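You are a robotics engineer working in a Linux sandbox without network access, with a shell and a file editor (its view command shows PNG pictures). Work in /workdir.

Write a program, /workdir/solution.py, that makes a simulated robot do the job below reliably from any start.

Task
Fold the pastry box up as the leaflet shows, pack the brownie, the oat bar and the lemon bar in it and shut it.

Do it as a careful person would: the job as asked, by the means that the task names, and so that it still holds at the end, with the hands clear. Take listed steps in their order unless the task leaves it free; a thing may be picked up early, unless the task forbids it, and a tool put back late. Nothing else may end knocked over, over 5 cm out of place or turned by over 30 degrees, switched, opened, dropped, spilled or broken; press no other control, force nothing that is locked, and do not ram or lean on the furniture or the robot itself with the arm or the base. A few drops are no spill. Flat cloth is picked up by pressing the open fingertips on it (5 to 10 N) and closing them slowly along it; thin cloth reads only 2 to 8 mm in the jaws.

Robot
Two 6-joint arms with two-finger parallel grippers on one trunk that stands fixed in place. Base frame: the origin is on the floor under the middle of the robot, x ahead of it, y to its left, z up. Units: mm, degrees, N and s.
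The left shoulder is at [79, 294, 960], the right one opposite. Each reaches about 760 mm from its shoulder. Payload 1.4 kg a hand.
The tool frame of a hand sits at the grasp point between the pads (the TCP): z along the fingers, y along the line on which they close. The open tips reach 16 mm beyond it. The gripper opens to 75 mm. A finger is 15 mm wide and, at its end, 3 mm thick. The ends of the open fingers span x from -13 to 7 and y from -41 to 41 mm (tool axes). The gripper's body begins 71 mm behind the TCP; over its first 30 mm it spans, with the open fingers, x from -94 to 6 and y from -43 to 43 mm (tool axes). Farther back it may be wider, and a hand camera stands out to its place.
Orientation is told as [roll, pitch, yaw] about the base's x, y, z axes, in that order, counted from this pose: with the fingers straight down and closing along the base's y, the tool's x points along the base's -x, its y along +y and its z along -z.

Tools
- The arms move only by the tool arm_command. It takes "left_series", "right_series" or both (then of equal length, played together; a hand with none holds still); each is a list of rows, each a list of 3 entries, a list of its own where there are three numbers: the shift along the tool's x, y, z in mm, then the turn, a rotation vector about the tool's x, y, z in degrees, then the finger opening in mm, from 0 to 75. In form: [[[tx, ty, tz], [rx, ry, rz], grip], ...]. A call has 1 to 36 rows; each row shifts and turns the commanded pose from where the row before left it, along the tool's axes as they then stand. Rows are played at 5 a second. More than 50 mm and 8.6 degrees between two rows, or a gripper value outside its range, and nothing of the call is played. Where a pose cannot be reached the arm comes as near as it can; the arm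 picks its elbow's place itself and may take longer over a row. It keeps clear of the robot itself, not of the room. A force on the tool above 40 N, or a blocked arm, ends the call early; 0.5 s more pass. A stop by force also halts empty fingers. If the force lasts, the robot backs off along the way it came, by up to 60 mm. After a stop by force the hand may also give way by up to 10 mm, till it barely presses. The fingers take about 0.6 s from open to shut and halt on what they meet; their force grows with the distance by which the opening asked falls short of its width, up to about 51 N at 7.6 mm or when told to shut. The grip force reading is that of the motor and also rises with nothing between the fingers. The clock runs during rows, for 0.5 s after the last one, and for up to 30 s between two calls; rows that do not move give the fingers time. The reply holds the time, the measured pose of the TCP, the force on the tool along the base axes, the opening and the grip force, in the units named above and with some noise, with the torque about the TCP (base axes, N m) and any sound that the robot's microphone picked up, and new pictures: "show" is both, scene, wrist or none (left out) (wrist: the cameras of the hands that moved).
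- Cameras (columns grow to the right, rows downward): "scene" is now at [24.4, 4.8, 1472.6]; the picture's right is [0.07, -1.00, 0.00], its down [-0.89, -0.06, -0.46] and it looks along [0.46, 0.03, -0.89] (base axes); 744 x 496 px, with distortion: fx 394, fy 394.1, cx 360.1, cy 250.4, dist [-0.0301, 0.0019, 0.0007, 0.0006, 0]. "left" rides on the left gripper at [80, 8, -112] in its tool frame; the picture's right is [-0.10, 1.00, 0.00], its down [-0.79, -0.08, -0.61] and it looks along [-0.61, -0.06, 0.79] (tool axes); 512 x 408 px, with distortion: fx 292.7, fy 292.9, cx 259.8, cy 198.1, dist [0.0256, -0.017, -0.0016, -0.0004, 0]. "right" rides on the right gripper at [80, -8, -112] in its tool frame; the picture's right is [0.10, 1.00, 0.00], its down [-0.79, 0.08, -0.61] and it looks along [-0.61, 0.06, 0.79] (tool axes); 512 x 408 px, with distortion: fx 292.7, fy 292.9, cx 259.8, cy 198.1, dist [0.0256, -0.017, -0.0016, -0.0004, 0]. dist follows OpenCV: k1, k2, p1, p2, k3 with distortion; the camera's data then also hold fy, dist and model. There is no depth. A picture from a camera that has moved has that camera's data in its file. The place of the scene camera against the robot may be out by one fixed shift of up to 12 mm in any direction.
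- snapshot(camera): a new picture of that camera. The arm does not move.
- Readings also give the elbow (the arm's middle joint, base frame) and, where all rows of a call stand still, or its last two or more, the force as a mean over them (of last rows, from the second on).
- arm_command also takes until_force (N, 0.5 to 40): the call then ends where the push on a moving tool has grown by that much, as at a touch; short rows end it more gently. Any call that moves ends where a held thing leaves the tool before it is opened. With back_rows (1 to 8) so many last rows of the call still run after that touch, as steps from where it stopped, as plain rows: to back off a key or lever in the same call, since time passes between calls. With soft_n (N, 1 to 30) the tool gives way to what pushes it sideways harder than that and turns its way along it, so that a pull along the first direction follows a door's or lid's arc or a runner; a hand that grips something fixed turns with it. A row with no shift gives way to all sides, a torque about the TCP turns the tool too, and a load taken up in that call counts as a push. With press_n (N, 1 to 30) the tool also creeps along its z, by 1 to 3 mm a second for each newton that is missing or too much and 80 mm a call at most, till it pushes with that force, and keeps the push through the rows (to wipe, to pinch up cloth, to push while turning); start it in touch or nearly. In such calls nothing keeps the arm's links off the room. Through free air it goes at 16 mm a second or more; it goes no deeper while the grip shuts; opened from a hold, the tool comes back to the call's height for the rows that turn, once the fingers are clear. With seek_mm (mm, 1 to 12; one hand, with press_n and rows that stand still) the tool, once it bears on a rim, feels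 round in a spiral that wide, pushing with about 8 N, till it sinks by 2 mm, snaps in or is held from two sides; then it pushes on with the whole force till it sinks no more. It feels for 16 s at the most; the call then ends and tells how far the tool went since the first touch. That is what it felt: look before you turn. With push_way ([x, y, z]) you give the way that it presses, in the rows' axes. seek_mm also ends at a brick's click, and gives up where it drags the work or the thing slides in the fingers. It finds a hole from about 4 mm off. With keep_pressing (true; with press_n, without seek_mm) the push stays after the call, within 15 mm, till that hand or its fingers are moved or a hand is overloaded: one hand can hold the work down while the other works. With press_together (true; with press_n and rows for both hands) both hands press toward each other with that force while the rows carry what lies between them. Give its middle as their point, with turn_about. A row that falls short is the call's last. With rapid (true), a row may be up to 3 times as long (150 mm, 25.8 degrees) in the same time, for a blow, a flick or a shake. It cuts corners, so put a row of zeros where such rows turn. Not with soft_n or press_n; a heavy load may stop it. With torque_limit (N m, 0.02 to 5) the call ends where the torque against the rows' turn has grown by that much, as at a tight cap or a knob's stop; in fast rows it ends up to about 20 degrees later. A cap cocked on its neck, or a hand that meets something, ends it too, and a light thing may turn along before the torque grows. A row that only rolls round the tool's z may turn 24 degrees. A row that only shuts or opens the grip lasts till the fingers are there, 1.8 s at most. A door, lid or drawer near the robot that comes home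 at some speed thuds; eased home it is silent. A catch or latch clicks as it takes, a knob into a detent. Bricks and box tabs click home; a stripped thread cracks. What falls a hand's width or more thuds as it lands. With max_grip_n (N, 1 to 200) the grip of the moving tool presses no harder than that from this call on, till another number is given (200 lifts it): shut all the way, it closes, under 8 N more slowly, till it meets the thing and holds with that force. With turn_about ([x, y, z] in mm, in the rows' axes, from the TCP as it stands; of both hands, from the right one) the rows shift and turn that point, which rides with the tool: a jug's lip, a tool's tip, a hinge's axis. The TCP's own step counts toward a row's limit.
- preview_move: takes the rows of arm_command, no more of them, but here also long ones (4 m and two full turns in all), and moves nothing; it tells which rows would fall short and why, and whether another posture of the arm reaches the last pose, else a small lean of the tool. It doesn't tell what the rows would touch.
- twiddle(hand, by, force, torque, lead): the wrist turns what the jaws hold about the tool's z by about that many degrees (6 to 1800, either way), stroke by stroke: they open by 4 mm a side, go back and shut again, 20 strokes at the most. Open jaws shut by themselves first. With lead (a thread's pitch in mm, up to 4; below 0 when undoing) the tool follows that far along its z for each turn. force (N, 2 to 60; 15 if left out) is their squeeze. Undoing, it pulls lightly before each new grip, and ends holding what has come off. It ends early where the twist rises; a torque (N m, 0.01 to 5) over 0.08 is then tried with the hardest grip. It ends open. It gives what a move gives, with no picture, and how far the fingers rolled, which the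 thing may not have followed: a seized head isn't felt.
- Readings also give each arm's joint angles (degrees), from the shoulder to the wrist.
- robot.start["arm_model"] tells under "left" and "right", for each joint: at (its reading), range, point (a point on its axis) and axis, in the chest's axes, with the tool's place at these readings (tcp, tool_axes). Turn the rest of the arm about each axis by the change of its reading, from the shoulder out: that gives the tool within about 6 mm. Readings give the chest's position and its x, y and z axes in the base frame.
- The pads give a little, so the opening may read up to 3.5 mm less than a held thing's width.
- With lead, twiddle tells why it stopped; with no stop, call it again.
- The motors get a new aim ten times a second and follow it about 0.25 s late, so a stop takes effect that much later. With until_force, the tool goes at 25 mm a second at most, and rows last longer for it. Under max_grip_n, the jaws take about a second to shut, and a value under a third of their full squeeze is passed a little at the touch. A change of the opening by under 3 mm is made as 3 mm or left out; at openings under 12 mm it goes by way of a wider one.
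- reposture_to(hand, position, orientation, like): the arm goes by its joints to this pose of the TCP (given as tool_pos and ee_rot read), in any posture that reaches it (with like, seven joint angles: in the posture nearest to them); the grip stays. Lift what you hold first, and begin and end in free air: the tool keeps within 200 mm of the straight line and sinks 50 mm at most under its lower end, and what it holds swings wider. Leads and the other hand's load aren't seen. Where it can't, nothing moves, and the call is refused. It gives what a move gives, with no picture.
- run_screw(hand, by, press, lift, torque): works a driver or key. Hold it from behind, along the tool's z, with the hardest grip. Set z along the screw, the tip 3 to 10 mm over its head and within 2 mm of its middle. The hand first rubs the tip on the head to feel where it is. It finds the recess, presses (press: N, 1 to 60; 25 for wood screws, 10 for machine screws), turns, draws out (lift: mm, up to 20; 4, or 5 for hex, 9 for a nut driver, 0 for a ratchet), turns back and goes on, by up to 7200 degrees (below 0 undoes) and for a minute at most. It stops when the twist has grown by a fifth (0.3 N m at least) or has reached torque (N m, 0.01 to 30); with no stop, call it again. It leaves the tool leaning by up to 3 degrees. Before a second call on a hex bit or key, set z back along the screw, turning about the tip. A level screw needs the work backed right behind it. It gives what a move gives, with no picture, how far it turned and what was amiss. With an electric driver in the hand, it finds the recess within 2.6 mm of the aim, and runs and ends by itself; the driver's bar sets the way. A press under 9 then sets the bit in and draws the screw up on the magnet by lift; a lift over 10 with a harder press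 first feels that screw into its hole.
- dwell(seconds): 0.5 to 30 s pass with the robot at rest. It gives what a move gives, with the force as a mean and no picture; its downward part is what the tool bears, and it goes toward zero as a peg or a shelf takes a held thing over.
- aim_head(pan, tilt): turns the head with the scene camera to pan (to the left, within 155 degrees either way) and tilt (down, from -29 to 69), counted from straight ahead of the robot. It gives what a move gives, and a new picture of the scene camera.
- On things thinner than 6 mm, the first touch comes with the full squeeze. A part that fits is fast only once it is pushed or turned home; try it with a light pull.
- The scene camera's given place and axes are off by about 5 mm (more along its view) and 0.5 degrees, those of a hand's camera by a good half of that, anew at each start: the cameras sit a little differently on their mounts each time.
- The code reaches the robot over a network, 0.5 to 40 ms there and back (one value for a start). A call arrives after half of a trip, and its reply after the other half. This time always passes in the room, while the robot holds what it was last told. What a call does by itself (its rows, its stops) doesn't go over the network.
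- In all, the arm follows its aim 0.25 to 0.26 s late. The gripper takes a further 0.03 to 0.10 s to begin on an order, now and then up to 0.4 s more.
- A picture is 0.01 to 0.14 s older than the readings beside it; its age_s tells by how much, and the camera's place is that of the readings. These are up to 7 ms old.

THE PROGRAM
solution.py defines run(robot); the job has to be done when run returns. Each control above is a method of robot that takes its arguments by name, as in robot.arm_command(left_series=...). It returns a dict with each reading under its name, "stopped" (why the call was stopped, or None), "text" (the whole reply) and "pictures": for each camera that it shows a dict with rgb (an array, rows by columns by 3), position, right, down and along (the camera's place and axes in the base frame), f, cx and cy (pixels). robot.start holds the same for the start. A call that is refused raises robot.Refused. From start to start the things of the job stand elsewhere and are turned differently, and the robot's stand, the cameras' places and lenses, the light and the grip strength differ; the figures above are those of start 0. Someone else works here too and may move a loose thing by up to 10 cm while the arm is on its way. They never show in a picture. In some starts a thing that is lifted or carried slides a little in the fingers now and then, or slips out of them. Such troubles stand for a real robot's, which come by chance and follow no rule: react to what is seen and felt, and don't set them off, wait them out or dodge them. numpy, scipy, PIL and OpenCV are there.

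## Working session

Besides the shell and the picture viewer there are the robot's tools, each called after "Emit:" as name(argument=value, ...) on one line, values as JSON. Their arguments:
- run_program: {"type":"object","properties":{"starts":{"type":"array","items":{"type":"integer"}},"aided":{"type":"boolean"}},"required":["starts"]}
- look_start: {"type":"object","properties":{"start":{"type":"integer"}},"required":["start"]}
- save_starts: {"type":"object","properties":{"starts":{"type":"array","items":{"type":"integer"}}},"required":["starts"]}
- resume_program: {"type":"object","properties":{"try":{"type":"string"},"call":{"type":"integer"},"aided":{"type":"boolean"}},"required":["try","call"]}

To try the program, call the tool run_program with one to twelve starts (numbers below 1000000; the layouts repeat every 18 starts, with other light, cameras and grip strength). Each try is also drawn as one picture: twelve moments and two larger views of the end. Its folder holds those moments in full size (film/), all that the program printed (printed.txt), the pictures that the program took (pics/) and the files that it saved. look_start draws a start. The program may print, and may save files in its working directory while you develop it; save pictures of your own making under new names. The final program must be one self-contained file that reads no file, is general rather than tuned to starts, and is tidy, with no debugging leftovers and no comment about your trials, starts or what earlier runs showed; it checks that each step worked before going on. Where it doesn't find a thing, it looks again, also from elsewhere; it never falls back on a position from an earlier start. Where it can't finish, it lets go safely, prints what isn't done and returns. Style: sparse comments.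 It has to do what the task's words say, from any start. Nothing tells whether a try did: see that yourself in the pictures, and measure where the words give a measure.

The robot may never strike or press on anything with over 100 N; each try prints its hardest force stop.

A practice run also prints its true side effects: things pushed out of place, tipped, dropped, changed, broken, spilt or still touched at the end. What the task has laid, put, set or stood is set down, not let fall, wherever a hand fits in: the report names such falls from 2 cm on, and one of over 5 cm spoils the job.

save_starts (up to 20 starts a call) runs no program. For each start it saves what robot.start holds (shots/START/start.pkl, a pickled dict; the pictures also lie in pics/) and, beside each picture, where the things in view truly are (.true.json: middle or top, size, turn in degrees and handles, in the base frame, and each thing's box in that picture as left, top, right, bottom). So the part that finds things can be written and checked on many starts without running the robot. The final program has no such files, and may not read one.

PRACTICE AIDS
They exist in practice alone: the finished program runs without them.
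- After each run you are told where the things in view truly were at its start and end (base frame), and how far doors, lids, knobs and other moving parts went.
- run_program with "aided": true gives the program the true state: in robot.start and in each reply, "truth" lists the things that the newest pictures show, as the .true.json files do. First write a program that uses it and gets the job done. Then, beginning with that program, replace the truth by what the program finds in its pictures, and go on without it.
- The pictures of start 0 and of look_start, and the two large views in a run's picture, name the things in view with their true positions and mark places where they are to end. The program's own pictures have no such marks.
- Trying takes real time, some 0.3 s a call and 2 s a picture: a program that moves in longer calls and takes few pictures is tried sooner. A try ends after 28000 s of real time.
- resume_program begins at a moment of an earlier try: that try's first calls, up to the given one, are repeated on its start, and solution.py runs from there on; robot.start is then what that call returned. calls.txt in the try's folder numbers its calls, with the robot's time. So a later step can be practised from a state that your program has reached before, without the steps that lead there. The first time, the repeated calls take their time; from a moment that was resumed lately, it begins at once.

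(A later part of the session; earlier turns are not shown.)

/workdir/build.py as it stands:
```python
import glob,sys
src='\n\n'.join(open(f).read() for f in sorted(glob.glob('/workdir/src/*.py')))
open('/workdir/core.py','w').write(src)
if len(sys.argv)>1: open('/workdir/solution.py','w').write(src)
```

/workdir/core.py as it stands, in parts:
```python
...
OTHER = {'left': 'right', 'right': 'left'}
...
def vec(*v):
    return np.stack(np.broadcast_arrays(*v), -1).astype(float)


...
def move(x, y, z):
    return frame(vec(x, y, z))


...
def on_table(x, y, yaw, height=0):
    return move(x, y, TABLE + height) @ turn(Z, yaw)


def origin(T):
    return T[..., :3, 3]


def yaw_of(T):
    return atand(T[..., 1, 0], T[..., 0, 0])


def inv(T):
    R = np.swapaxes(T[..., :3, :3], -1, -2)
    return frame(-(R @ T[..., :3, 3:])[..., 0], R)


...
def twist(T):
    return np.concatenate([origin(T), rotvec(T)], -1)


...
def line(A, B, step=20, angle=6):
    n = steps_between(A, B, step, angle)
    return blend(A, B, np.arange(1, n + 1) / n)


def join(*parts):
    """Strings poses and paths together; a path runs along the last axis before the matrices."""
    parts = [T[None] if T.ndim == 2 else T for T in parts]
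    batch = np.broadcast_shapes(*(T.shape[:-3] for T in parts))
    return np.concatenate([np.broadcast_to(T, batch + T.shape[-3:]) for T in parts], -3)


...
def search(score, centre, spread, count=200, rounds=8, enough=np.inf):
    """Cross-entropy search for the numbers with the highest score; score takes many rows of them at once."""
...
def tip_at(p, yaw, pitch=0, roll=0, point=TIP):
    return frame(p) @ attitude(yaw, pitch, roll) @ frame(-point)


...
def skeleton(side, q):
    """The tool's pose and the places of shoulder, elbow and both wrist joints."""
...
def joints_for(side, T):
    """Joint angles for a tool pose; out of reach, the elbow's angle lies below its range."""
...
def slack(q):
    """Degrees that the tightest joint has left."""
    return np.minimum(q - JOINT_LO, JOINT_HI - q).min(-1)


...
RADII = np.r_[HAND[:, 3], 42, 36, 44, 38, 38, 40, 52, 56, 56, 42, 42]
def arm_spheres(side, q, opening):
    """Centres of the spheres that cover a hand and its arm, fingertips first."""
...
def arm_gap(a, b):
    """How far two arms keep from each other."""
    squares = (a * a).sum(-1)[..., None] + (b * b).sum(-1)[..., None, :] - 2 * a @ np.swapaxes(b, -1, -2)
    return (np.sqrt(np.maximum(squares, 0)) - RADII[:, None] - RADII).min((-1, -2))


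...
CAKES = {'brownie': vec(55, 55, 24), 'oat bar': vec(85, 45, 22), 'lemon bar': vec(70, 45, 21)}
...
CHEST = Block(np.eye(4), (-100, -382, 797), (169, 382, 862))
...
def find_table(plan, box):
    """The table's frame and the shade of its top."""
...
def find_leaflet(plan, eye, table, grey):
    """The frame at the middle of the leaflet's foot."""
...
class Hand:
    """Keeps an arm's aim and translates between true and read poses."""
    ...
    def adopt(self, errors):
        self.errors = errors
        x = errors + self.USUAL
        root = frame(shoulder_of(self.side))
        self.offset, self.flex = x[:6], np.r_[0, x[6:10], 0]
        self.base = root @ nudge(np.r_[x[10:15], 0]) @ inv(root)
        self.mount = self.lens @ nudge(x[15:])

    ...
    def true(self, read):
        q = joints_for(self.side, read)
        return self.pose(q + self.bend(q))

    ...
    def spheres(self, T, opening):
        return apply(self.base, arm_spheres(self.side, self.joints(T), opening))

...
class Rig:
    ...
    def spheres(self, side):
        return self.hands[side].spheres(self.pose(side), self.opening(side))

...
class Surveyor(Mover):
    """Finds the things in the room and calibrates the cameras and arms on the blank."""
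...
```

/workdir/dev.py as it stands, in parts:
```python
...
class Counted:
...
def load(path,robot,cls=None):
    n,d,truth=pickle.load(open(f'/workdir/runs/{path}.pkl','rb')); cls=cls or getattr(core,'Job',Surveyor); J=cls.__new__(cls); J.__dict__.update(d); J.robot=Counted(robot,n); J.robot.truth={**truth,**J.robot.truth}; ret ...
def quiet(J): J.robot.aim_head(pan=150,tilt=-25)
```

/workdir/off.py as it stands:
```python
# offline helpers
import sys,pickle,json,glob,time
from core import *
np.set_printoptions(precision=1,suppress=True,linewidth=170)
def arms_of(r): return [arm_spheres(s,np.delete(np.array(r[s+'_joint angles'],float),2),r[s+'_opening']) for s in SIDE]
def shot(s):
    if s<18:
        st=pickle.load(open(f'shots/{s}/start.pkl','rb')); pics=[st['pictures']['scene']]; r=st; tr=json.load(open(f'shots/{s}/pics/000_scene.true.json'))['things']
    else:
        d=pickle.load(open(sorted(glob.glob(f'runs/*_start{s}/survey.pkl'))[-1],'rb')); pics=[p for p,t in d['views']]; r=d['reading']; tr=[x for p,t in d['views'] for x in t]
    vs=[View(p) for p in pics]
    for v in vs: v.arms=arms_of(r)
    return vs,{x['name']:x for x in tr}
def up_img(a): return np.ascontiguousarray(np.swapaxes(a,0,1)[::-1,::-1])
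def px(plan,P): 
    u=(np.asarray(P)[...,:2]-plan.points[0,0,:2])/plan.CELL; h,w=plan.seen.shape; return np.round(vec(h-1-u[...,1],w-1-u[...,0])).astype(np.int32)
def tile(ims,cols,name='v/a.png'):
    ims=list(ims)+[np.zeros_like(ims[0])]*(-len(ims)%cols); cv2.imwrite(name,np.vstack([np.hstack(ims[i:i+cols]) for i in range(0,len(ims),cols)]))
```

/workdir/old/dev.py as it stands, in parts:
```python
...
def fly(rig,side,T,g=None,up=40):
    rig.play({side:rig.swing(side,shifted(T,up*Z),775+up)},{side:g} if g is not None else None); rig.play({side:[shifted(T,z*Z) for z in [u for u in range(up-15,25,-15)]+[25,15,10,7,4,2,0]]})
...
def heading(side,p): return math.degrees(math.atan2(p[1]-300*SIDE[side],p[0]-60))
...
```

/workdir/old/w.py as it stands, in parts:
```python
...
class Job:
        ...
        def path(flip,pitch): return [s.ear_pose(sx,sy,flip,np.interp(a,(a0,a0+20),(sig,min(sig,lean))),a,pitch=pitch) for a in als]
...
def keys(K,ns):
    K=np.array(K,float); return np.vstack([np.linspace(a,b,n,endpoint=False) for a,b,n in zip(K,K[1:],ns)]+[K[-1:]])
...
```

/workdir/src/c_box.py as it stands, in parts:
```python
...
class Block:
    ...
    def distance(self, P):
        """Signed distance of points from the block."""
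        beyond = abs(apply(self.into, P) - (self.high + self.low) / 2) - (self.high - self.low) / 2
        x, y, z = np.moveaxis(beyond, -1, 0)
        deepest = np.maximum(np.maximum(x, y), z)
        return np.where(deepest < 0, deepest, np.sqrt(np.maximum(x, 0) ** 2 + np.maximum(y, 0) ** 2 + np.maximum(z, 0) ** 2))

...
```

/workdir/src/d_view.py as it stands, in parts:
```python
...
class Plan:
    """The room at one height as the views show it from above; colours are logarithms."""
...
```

```bash
cd /workdir; ls runs | tail -30; ls runs/074*; cat runs/074*/printed.txt; ls start0 start0/pics
```

```text
047_start15
048_start15
049_start15
050_start15
051_start15
052_start15
053_start15
054_start15
055_start15
056_start15
057_start15
058_start15
059_start15
060_start15
061_start15
062_start15
063_start15
064_start15
065_start15
066_start15
067_start15
068_start15
069_start15
070_start15
071_start15
072_start19
072_start20
072_start24
073_start15
074_start20
calls.txt
film
film.png
pics
printed.txt
solution.py
[25] calibrated left 10 9 0.5 [-1.4 -0.3 -0.6  5.8 -1.4  1.7 -0.   0.1  0.   0.1 20.4  8.4 -5.2 -0.4  0.3 -1.9 -1.4 -3.3  0.1 -0.1 -0.4]
[25] calibrated right 0 0 inf [0. 0. 0. 0. 0. 0. 0. 0. 0. 0. 0. 0. 0. 0. 0. 0. 0. 0. 0. 0. 0.]
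[48] calibrated left 10 10 0.5 [-1.3 -0.2 -0.6  5.8 -1.4  1.9 -0.   0.   0.   0.1 22.3  9.9 -4.7 -0.4  0.3 -1.5 -1.4 -2.8  0.1 -0.2 -0.3]
[59] calibrated right 5 1 0.5 [-0.3  0.6 -0.4 -0.2  0.2  1.9 -0.  -0.1 -0.   0.  -1.9  6.8 -0.8 -0.3 -0.7 -2.6 -2.9  7.   0.2 -0.   0.1]
[82] calibrated left 10 10 0.5 [-1.3 -0.2 -0.8  5.9 -1.4  1.9 -0.   0.   0.   0.1 21.8 10.  -4.7 -0.3  0.3 -1.4 -1.5 -3.   0.1 -0.2 -0.2]
[93] calibrated right 5 0 0.3 [ 0.5  0.4 -0.1 -0.5  0.6  2.5  0.  -0.  -0.   0.   5.   9.3 -3.  -0.3 -0.7 -1.9 -0.8  2.8  0.  -0.   0.1]
[116] calibrated left 9 7 0.7 [ -1.7  -1.   -2.2   7.4  -1.3   1.6   0.    0.1   0.    0.1  22.6   8.  -10.7  -0.5   0.1  -1.6  -1.   -2.8   0.3  -0.2  -0.2]
[116] calibrated right 0 0 inf [ 0.5  0.4 -0.1 -0.5  0.6  2.5  0.  -0.  -0.   0.   5.   9.3 -3.  -0.3 -0.7 -1.9 -0.8  2.8  0.  -0.   0.1]
Traceback (most recent call last):
  File "solution.py", line 6, in run
    J.survey()
    ~~~~~~~~^^
  File "/workdir/core.py", line 1176, in survey
    raise Failed('could not calibrate on the blank')
core.Failed: could not calibrate on the blank
start0:
pics

start0/pics:
000_left.json
000_left.png
000_right.json
000_right.png
000_scene.json
000_scene.png
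```

View /workdir/start0/pics/000_scene.png

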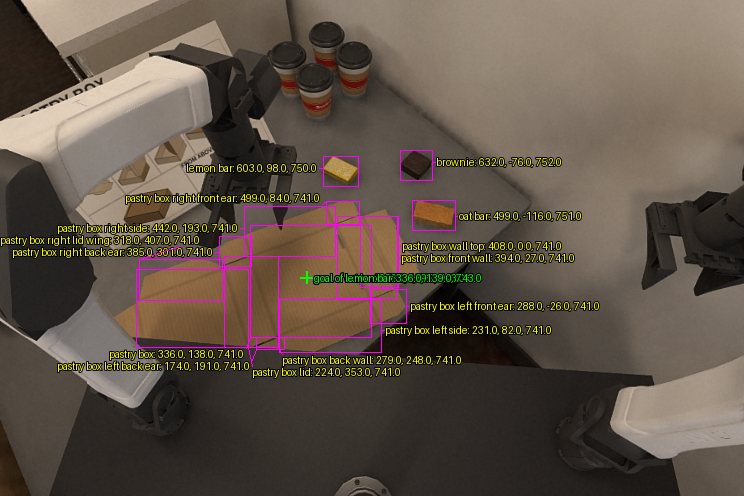

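View /workdir/runs/074_start20/film.png

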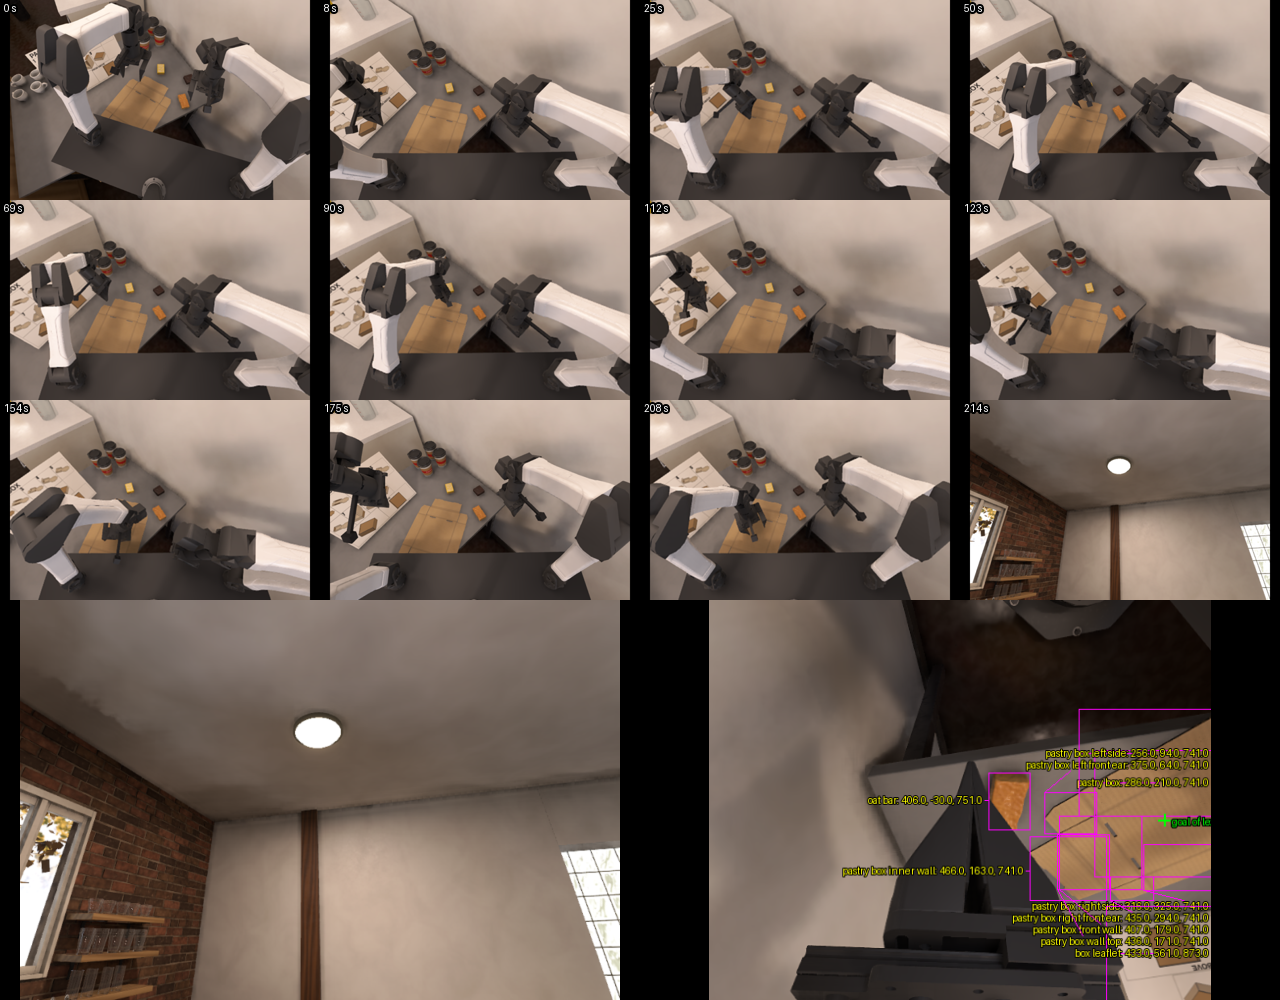

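```bash
cd /workdir && for r in 044 046 049 050 062 066 067 070 073; do echo $r $(ls runs/${r}_start15/pics | grep -c png) $(ls runs/${r}_start15/pics | grep scene.png | tr '\n' ' '); done; ls runs/049_start15/pics | head -8; cat mont.py; python3 -c "
import json;d=json.load(open('shots/0/pics/000_scene.true.json'));print(d.keys());[print(str(t)[:330]) for t in d['things'][:6]];print([t['name'] for t in d['things']])"
```

```text
044 12 130_scene.png 131_scene.png 150_scene.png 183_scene.png 202_scene.png 203_scene.png
046 31 204_scene.png 205_scene.png 222_scene.png 247_scene.png 270_scene.png 289_scene.png 290_scene.png 311_scene.png 330_scene.png 349_scene.png 368_scene.png
049 22 293_scene.png 294_scene.png 316_scene.png 338_scene.png 361_scene.png 384_scene.png
050 17 386_scene.png 387_scene.png 437_scene.png
062 16 509_scene.png
066 12 536_scene.png 539_scene.png 544_scene.png 546_scene.png 548_scene.png 550_scene.png 556_scene.png 560_scene.png 562_scene.png 564_scene.png 566_scene.png 572_scene.png
067 11 575_scene.png 579_scene.png 581_scene.png 584_scene.png 588_scene.png 591_scene.png 594_scene.png 596_scene.png 600_scene.png 602_scene.png 604_scene.png
070 7 622_scene.png 626_scene.png 628_scene.png 630_scene.png 632_scene.png 634_scene.png 636_scene.png
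073 11 633_scene.png 635_scene.png 637_scene.png 639_scene.png 641_scene.png 643_scene.png 645_scene.png 648_scene.png 650_scene.png 654_scene.png 655_scene.png
293_scene.json
293_scene.png
294_scene.json
294_scene.png
301_right.json
301_right.png
303_right.json
303_right.png
import sys,cv2,numpy as np
# usage: mont.py out cols scale files...   (hand pictures are turned upright with prefix r:)
out,cols,sc=sys.argv[1],int(sys.argv[2]),float(sys.argv[3]); ims=[]
for f in sys.argv[4:]:
    r=f.startswith('r:'); f=f[2:] if r else f
    im=cv2.imread(f)
    if r: im=im[::-1,::-1].copy()
    im=cv2.resize(im,None,fx=sc,fy=sc,interpolation=cv2.INTER_CUBIC if sc>1 else cv2.INTER_AREA)
    cv2.putText(im,f.split('/')[-1][:-4],(4,14),0,0.45,(0,255,255),1); ims.append(im)
H=max(i.shape[0] for i in ims);W=max(i.shape[1] for i in ims);n=-(-len(ims)//cols)
M=np.zeros((H*n,W*cols,3),np.uint8)
for k,i in enumerate(ims): M[k//cols*H:k//cols*H+i.shape[0],k%cols*W:k%cols*W+i.shape[1]]=i
cv2.imwrite(out,M)
dict_keys(['time_s', 'things'])
{'name': 'pastry box', 'centre': [336.0, 138.0, 741.0], 'size': [183.0, 193.0, 3.0], 'yaw': 28.0, 'tilt': 0, 'foot_top_z': [740.0, 743.0], 'box': [250, 225, 371, 337]}
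{'name': 'brownie', 'centre': [632.0, -76.0, 752.0], 'size': [55.0, 55.0, 24.0], 'yaw': -35.0, 'tilt': 0, 'foot_top_z': [740.0, 764.0], 'box': [400, 150, 432, 180]}
{'name': 'pastry box inside', 'top': [336.0, 139.0, 743.0], 'size': [156.0, 156.0], 'yaw': 28.0}
{'name': 'oat bar', 'centre': [499.0, -116.0, 751.0], 'size': [85.0, 45.0, 22.0], 'yaw': -102.0, 'tilt': 0, 'foot_top_z': [740.0, 762.0], 'box': [412, 200, 455, 230]}
{'name': 'lemon bar', 'centre': [603.0, 98.0, 750.0], 'size': [70.0, 45.0, 21.0], 'yaw': 63.0, 'tilt': 0, 'foot_top_z': [740.0, 761.0], 'box': [323, 156, 358, 186]}
{'name': 'pastry box back wall', 'centre': [279.0, 248.0, 741.0], 'moves': 'turns', 'axis': [0.89, 0.46, 0.0], 'pivot': [292.0, 223.0, 741.0], 'now': -0.0, 'shut_open': [90.0, 0.0], 'box': [224, 256, 278, 347]}
['pastry box', 'brownie', 'pastry box inside', 'oat bar', 'lemon bar', 'pastry box back wall', 'pastry box right side', 'pastry box right back ear', 'pastry box left side', 'pastry box left back ear', 'pastry box front wall', 'pastry box lid', 'pastry box right front ear', 'pastry box right lid wing', 'pastry box wall top', 'pastry box left front ear']
```

```bash
cd /workdir && python3 -c "
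import cv2,numpy as np
fs=['runs/044_start15/pics/150_scene.png','runs/046_start15/pics/289_scene.png','runs/049_start15/pics/384_scene.png','runs/050_start15/pics/437_scene.png','runs/067_start15/pics/604_scene.png','runs/073_start15/pics/655_scene.png']
ims=[cv2.resize(cv2.imread(f)[110:370,200:560],None,fx=1.4,fy=1.4,interpolation=cv2.INTER_CUBIC) for f in fs]
cv2.imwrite('v/a.png',np.vstack([np.hstack(ims[:3]),np.hstack(ims[3:])]))"
```

```text
(no output)
```

View /workdir/v/a.png

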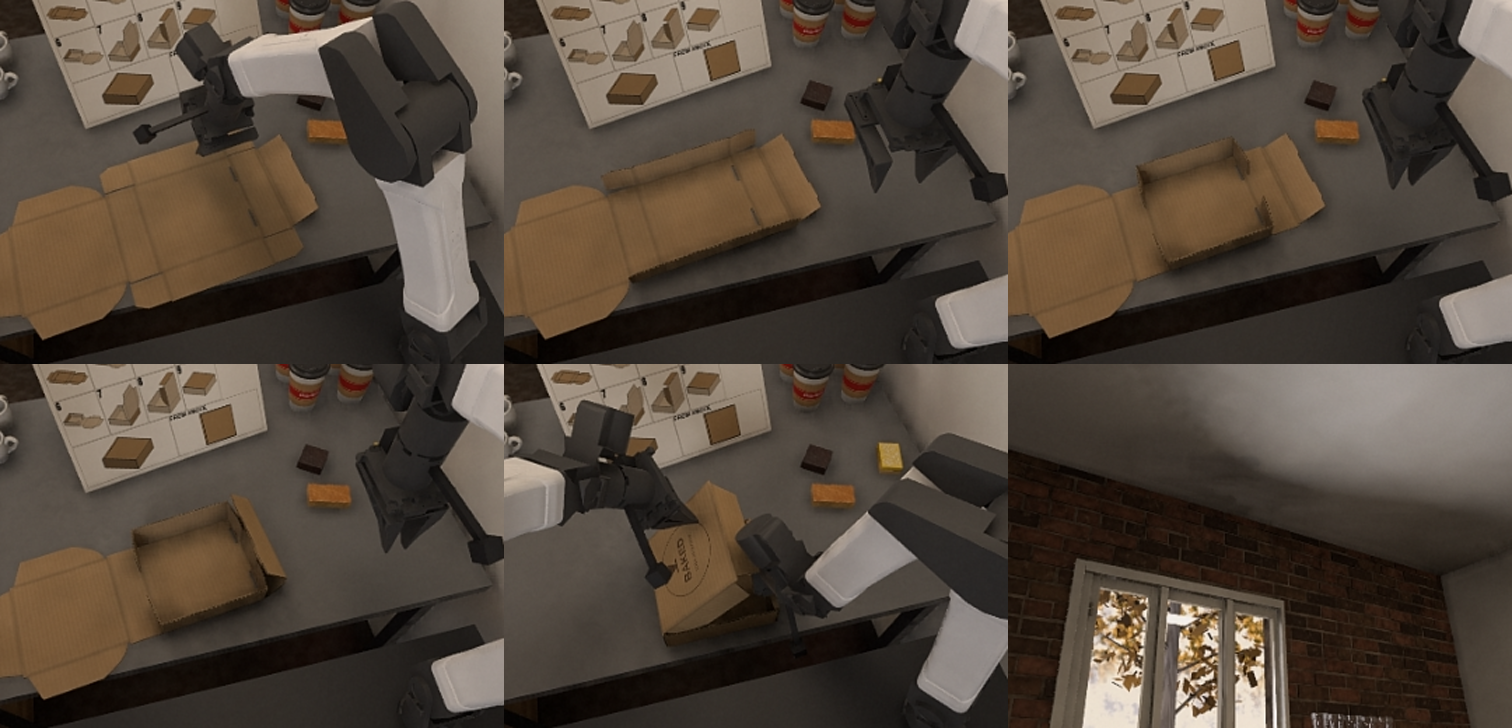

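```bash
cd /workdir && cat > solution.py <<'E'
import sys; sys.path.insert(0,'/workdir')
from dev import *
def run(robot):
    J=Surveyor(Counted(robot)); rng=np.random.default_rng(1); out=[]
    for h in J.hands.values(): h.adopt(-Hand.USUAL)
    def preview(side,Ts):
        way=join(J.hands[side].command,*Ts); rows=[[list(d[:3]),list(d[3:]),30.] for d in twist(inv(way[:-1])@way[1:])]
        return robot.preview_move(**{side+'_series':rows})
    def cands(side,n,lo,hi):
        p=rng.uniform(lo,hi,(n,3)); T=tip_at(p,heading(side,p)+rng.uniform(-110,110,n),rng.uniform(-35,70,n),rng.uniform(-62,62,n))
        q=joints_for(side,T); ok=slack(q)>8; return T[ok],q[ok]
    try:
        J.fly('left',tip_at(vec(250,380,950),15),30); J.fly('right',tip_at(vec(260,-330,1000),20),30)
        for what in ('chest','hand'):
            side='left' if what=='chest' else 'right'
            if what=='hand': J.fly('left',tip_at(vec(380,90,880),-40,15),0)
            T,q=cands(side,60000,(185,0,745),(420,380,860)) if what=='chest' else cands(side,60000,(300,-120,790),(520,140,930))
            S=arm_spheres(side,q,30); cg=(CHEST.distance(S[:,:-3])-RADII[:-3]); O=J.spheres(OTHER[side])
            g=cg.min(1) if what=='chest' else arm_gap(S,O)
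            keep=(g>-12)&(g<45)&(arm_gap(S,O)>100) if what=='chest' else (g>0)&(g<65)&(cg.min(1)>60)
            n=0
            for t,qq,gg,c in zip(T[keep],q[keep],g[keep],cg[keep]):
                pre=(move(70,0,110) if what=='chest' else move(-20,-130,40))@t
                if slack(joints_for(side,pre))<5: continue
                q0=joints_for(side,J.hands[side].command); mid=skeleton(side,q0+np.linspace(0,1,7)[1:,None]*(joints_for(side,pre)-q0))[0]
                r=preview(side,[mid,line(pre,t,25)]); out.append((what,gg,int(c.argmin()),t,6+len(line(pre,t,25)),{k:v for k,v in r.items() if k!='pictures'})); n+=1
                if n>=130: break
    finally:
        pickle.dump(out,open('probe.pkl','wb')); quiet(J)
E
python3 build.py
```

```text
(no output)
```

Emit:
run_program(starts=[15])

```text
start 15: the program ran to its end; ended at 18 s after 264 calls; force stops 0; side effects: none; picture: runs/075_start15/film.png
truly, at the start (base frame, mm): pastry box middle [379.0, -87.0, 741.0], turned 9.0 degrees; brownie middle [605.0, -350.0, 752.0], turned 143.0 degrees; pastry box inside top [378.0, -85.0, 743.0], turned 9.0 degrees; oat bar middle [507.0, -350.0, 751.0], turned 73.0 degrees; lemon bar middle [574.0, -503.0, 750.0], turned -17.0 degrees; pastry box left back ear middle [242.0, 17.0, 741.0], turned to 0.0 degrees (shut 90.0, open 0.0); pastry box back wall middle [360.0, 36.0, 741.0], turned to -0.0 degrees (shut 90.0, open 0.0); pastry box left side middle [261.0, -104.0, 741.0], turned to -0.0 degrees (shut 90.0, open 0.0); pastry box left lid wing middle [234.0, 141.0, 741.0], turned to 0.0 degrees (shut 90.0, open 0.0); pastry box lid middle [342.0, 154.0, 741.0], turned to 0.0 degrees (shut 90.0, open 0.0); pastry box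 right back ear middle [478.0, 53.0, 741.0], turned to 0.0 degrees (shut 90.0, open 0.0); pastry box inner wall middle [406.0, -270.0, 741.0], turned to -0.0 degrees (shut 90.0, open 0.0); pastry box left front ear middle [279.0, -226.0, 741.0], turned to -0.0 degrees (shut 90.0, open 0.0); pastry box right side middle [496.0, -69.0, 741.0], turned to 0.0 degrees (shut 90.0, open 0.0); pastry box wall top middle [402.0, -240.0, 741.0], turned to -0.0 degrees (shut 90.0, open 0.0); pastry box front wall middle [397.0, -209.0, 741.0], turned to -0.0 degrees (shut 90.0, open 0.0)
truly, at the end (base frame, mm): pastry box middle [379.0, -87.0, 741.0], turned 9.0 degrees; brownie middle [605.0, -350.0, 752.0], turned 143.0 degrees; pastry box inside top [378.0, -85.0, 743.0], turned 9.0 degrees; oat bar middle [507.0, -350.0, 751.0], turned 73.0 degrees; lemon bar middle [574.0, -503.0, 750.0], turned -17.0 degrees; pastry box back wall middle [360.0, 36.0, 741.0], turned to -0.0 degrees (shut 90.0, open 0.0); pastry box lid middle [342.0, 154.0, 741.0], turned to 0.0 degrees (shut 90.0, open 0.0); pastry box right lid wing middle [449.0, 174.0, 741.0], turned to 0.0 degrees (shut 90.0, open 0.0); pastry box right back ear middle [478.0, 53.0, 741.0], turned to 0.0 degrees (shut 90.0, open 0.0); pastry box left lid wing middle [234.0, 141.0, 741.0], turned to 0.0 degrees (shut 90.0, open 0.0); pastry box left back ear middle [242.0, 17.0, 741.0], turned to 0.0 degrees (shut 90.0, open 0.0); pastry box lid flap middle [325.0, 267.0, 741.0], turned to 0.0 degrees (shut 90.0, open 0.0); pastry box right side middle [496.0, -69.0, 741.0], turned to 0.0 degrees (shut 90.0, open 0.0); pastry box left side middle [261.0, -104.0, 741.0], turned to -0.0 degrees (shut 90.0, open 0.0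); pastry box left front ear middle [279.0, -226.0, 741.0], turned to -0.0 degrees (shut 90.0, open 0.0); pastry box inner wall middle [406.0, -270.0, 741.0], turned to -0.0 degrees (shut 90.0, open 0.0)
truly, parts that move: pastry box left back ear turns from 90 (shut) to 0 (open) degrees: 0 at the start, 0 to 0 on the way, 0 at the end; pastry box back wall turns from 90 (shut) to 0 (open) degrees: -0 at the start, -0 to -0 on the way, -0 at the end; pastry box left side turns from 90 (shut) to 0 (open) degrees: -0 at the start, -0 to -0 on the way, -0 at the end; pastry box left lid wing turns from 90 (shut) to 0 (open) degrees: 0 at the start, 0 to 0 on the way, 0 at the end; pastry box lid turns from 90 (shut) to 0 (open) degrees: 0 at the start, 0 to 0 on the way, 0 at the end; pastry box right back ear turns from 90 (shut) to 0 (open) degrees: 0 at the start, 0 to 0 on the way, 0 at the end; pastry box inner wall turns from 90 (shut) to 0 (open) degrees: -0 at the start, -0 to -0 on the way, -0 at the end; pastry box left front ear turns from 90 (shut) to 0 (open) degrees: -0 at the start, -0 to -0 on the way, -0 at the end
```

```bash
cd /workdir && python3 - <<'E'
import pickle,re,numpy as np
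out=pickle.load(open('runs/075_start15/probe.pkl','rb'))
seen=set()
for o in out:
    k=re.sub(r'[-\d.]+','#',o[5]['text'])
    if k not in seen and len(seen)<4: seen.add(k); print(o[0],round(o[1]),o[4],o[5]['text'][:500],'\n')
for what in ('chest','hand'):
    rows=sorted((round(o[1]),o[2],'short' in o[5]['text'] and not re.search(r'no row|every row|all rows',o[5]['text'].lower())) for o in out if o[0]==what)
    print(what,' '.join(f'{g}{"X" if x else ""}'+(f'/{i}' if x and what=='chest' else '') for g,i,x in rows))
E
```

```text
chest 12 12 every row is in reach 

chest 10 12 left hand would fall short: row 11, 12 (row 11: the arm would meet the robot's body; short by 15.0 mm and 0.0 degrees; no clear posture reaches the last pose from here; it does with the tool turned by [-28.0, 3.0, -11.0] degrees about the base axes) 

chest -9 12 left hand would fall short: row 9, 10, 11, 12 (row 9: the arm would meet the robot's body; short by 14.0 mm and 0.0 degrees; no clear posture reaches the last pose from here; it does with the tool turned by [-8.0, 12.0, -2.0] degrees about the base axes) 

chest -10 12 left hand would fall short: row 12 (row 12: the arm would meet the robot's body; short by 15.0 mm and 0.0 degrees; no clear posture reaches the last pose from here; it does with the tool turned by [-4.0, 14.0, 5.0] degrees about the base axes) 

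chest -11X/9 -11X/35 -10X/22 -10 -9 -9 -9X/22 -9X/23 -9 -8 -7 -7X/35 -6 -6 -5 -4 -3 -2 -2 -2 -1 0 1 2 2 2 2 3 3 3 3 4 4 4 4 4 5 6 6 6 6 7 7 8 8 8 8 8X/35 10X/22 10 11 11 11 12 12 12 12 13 14 14 14 14 14 15 16 17 17 17 18 19 19 19 20 20 21 21 21 22 22 22 23 23 24 25 25 25 26 27 27 27 27 27 28 28 29 29 30 30 31 32 33 33 33 33 34 34 34 34 34 35 36 37 37 38 38 38 38 39 39 39 40 40 40 41 41 41 42 42 43 43
hand 1 1 1 1 2 2 2X 3 4 5 6 6 6 6 7 8 8 8 8X 9 9 9 10 10 11 11 11 11 11 12 12 12 12 12 13 13 15 15 16 16 16 17 17 19 19 19 19 20 20 20 20 20 20 21 21 22 22 22 23 23 23 24 24 25 26 26 27 28 28 28 28 29 29 29 29 29 29 30 33 34 34 35 36 36 37 39 40 40 40 40 41 42 42 43 43 43 43 44 45 45 45 46 46 46 47 47 47 48 48 49 49 51 54 56 56 56 58 59 59 59 60 62 62 62 63 63 63 64 65 65
```

```bash
cd /workdir
cat > mklay.py <<'E'
from off import *
L={}
for s in range(18):
    vs,tr=shot(s); b=tr['pastry box']; box=on_table(*b['centre'][:2],b['yaw'])
    if s in (1,2,6): vs,_=shot(s+18)
    plan=Plan(vs); table,grey=find_table(plan,box); leaf=find_leaflet(plan,origin(vs[0].T),table,grey)
    for f in glob.glob(f'shots/{s}/pics/*.true.json'): tr.update({x['name']:x for x in json.load(open(f))['things']})
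    tr.update(_ if s in (1,2,6) else {})
    lt=tr.get('box leaflet')
    cakes={k:on_table(*tr[k]['centre'][:2],tr[k]['yaw']) for k in CAKES if k in tr}
    L[s]=dict(box=box,table=table,leaflet=leaf,cakes=cakes); I=inv(table)
    f=lambda T:'(%4.0f %3.0f %4.0f)'%(*origin(I@T)[:2],yaw_of(I@T))
    print(s,'table(%.0f %.0f %.0f)'%(*origin(table)[:2],yaw_of(table)),'box',f(box),'leaf',f(leaf),lt and f(on_table(*lt['centre'][:2],lt['yaw'])),*[k[0]+f(T) for k,T in cakes.items()])
pickle.dump(L,open('layouts.pkl','wb'))
E
python3 mklay.py
```

```text
0 table(162 50 -46) box (  57 186   74) leaf (  -6 456  -11) None b( 416 252   11) o( 353 128  -56) l( 271 351  109)
1 table(127 130 -95) box (  -7 208   79) leaf (  -4 438   -1) (   7 520   -2) b( 310 441  -57) o( 434 399   95) l( 212 333  130)
2 table(92 206 -46) box ( 132 142  121) leaf (  -2 399   13) ( -18 491   12) b( 497 174  171) o( 388  61   76) l( 379 319   63)
3 table(76 35 -51) box ( 117 311   74) leaf ( 118 524   27) None b( 344 377   53) o( 301 494  165) l( 423 288   62)
4 table(96 -72 -44) box (  15 349   76) leaf (  76 563   -2) None b( 327 268  -45) o( 280 414  -41) l( 334 520  -69)
5 table(174 49 -46) box (   4 225   98) leaf (   3 427   -3) None b( 377 112   97) o( 274 105 -124) l( 299 340  129)
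6 table(86 113 -44) box (  44 303  102) leaf ( -14 463    2) ( -10 562    1) b( 366 355 -142) o( 430 265    9) l( 350 159  153)
7 table(248 -193 -91) box ( -55 200   72) leaf (-101 449   -6) None b( 230 270 -118) o( 227  50 -160) l( 226 407 -166)
8 table(103 47 -48) box (  44 224   93) leaf (  15 416   -1) ( -20 538    6) b( 465 148 -134) o( 350 221  -31) l( 251 388   -5)
9 table(12 32 -53) box ( 169 265   97) leaf (  26 435  -26) None b( 456 337    5) o( 354 434  -21) l( 360 566  112)
10 table(117 31 -46) box (  89 189  100) leaf (-156 432    8) ( -16 551    7) b( 353  95  100) o( 478 171 -135) l( 375 373   72)
11 table(193 97 -47) box (  44 141   94) leaf ( -18 376   -1) None b( 371 150  -43) o( 389 255  -20) l( 316 420  119)
12 table(162 59 -46) box (  38 265  104) leaf (  41 436   -3) None b( 453 169  133) o( 337 229  -54) l( 427 350  173)
13 table(172 32 -45) box (  45 178  114) leaf (  39 448  -12) None b( 413 351  -50) o( 326 186   71) l( 425 196  159)
14 table(152 75 -47) box (  70 205  117) leaf ( 151 386   -1) None b( 312  79  130) o( 493 255   40) l( 346 313   55)
15 table(262 -46 -90) box (  40 118   99) leaf (  39 431   13) None b( 301 346 -127) o( 302 248  163) l( 454 316   73)
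16 table(204 80 -46) box ( 129 161   64) leaf (-159 458    6) None b( 268 365  137) o( 434  69  -46) l( 435 232 -159)
17 table(118 64 -52) box (  93 203   97) leaf (-140 359    6) None b( 426 105  149) o( 443 204  174) l( 455 348 -117)
```

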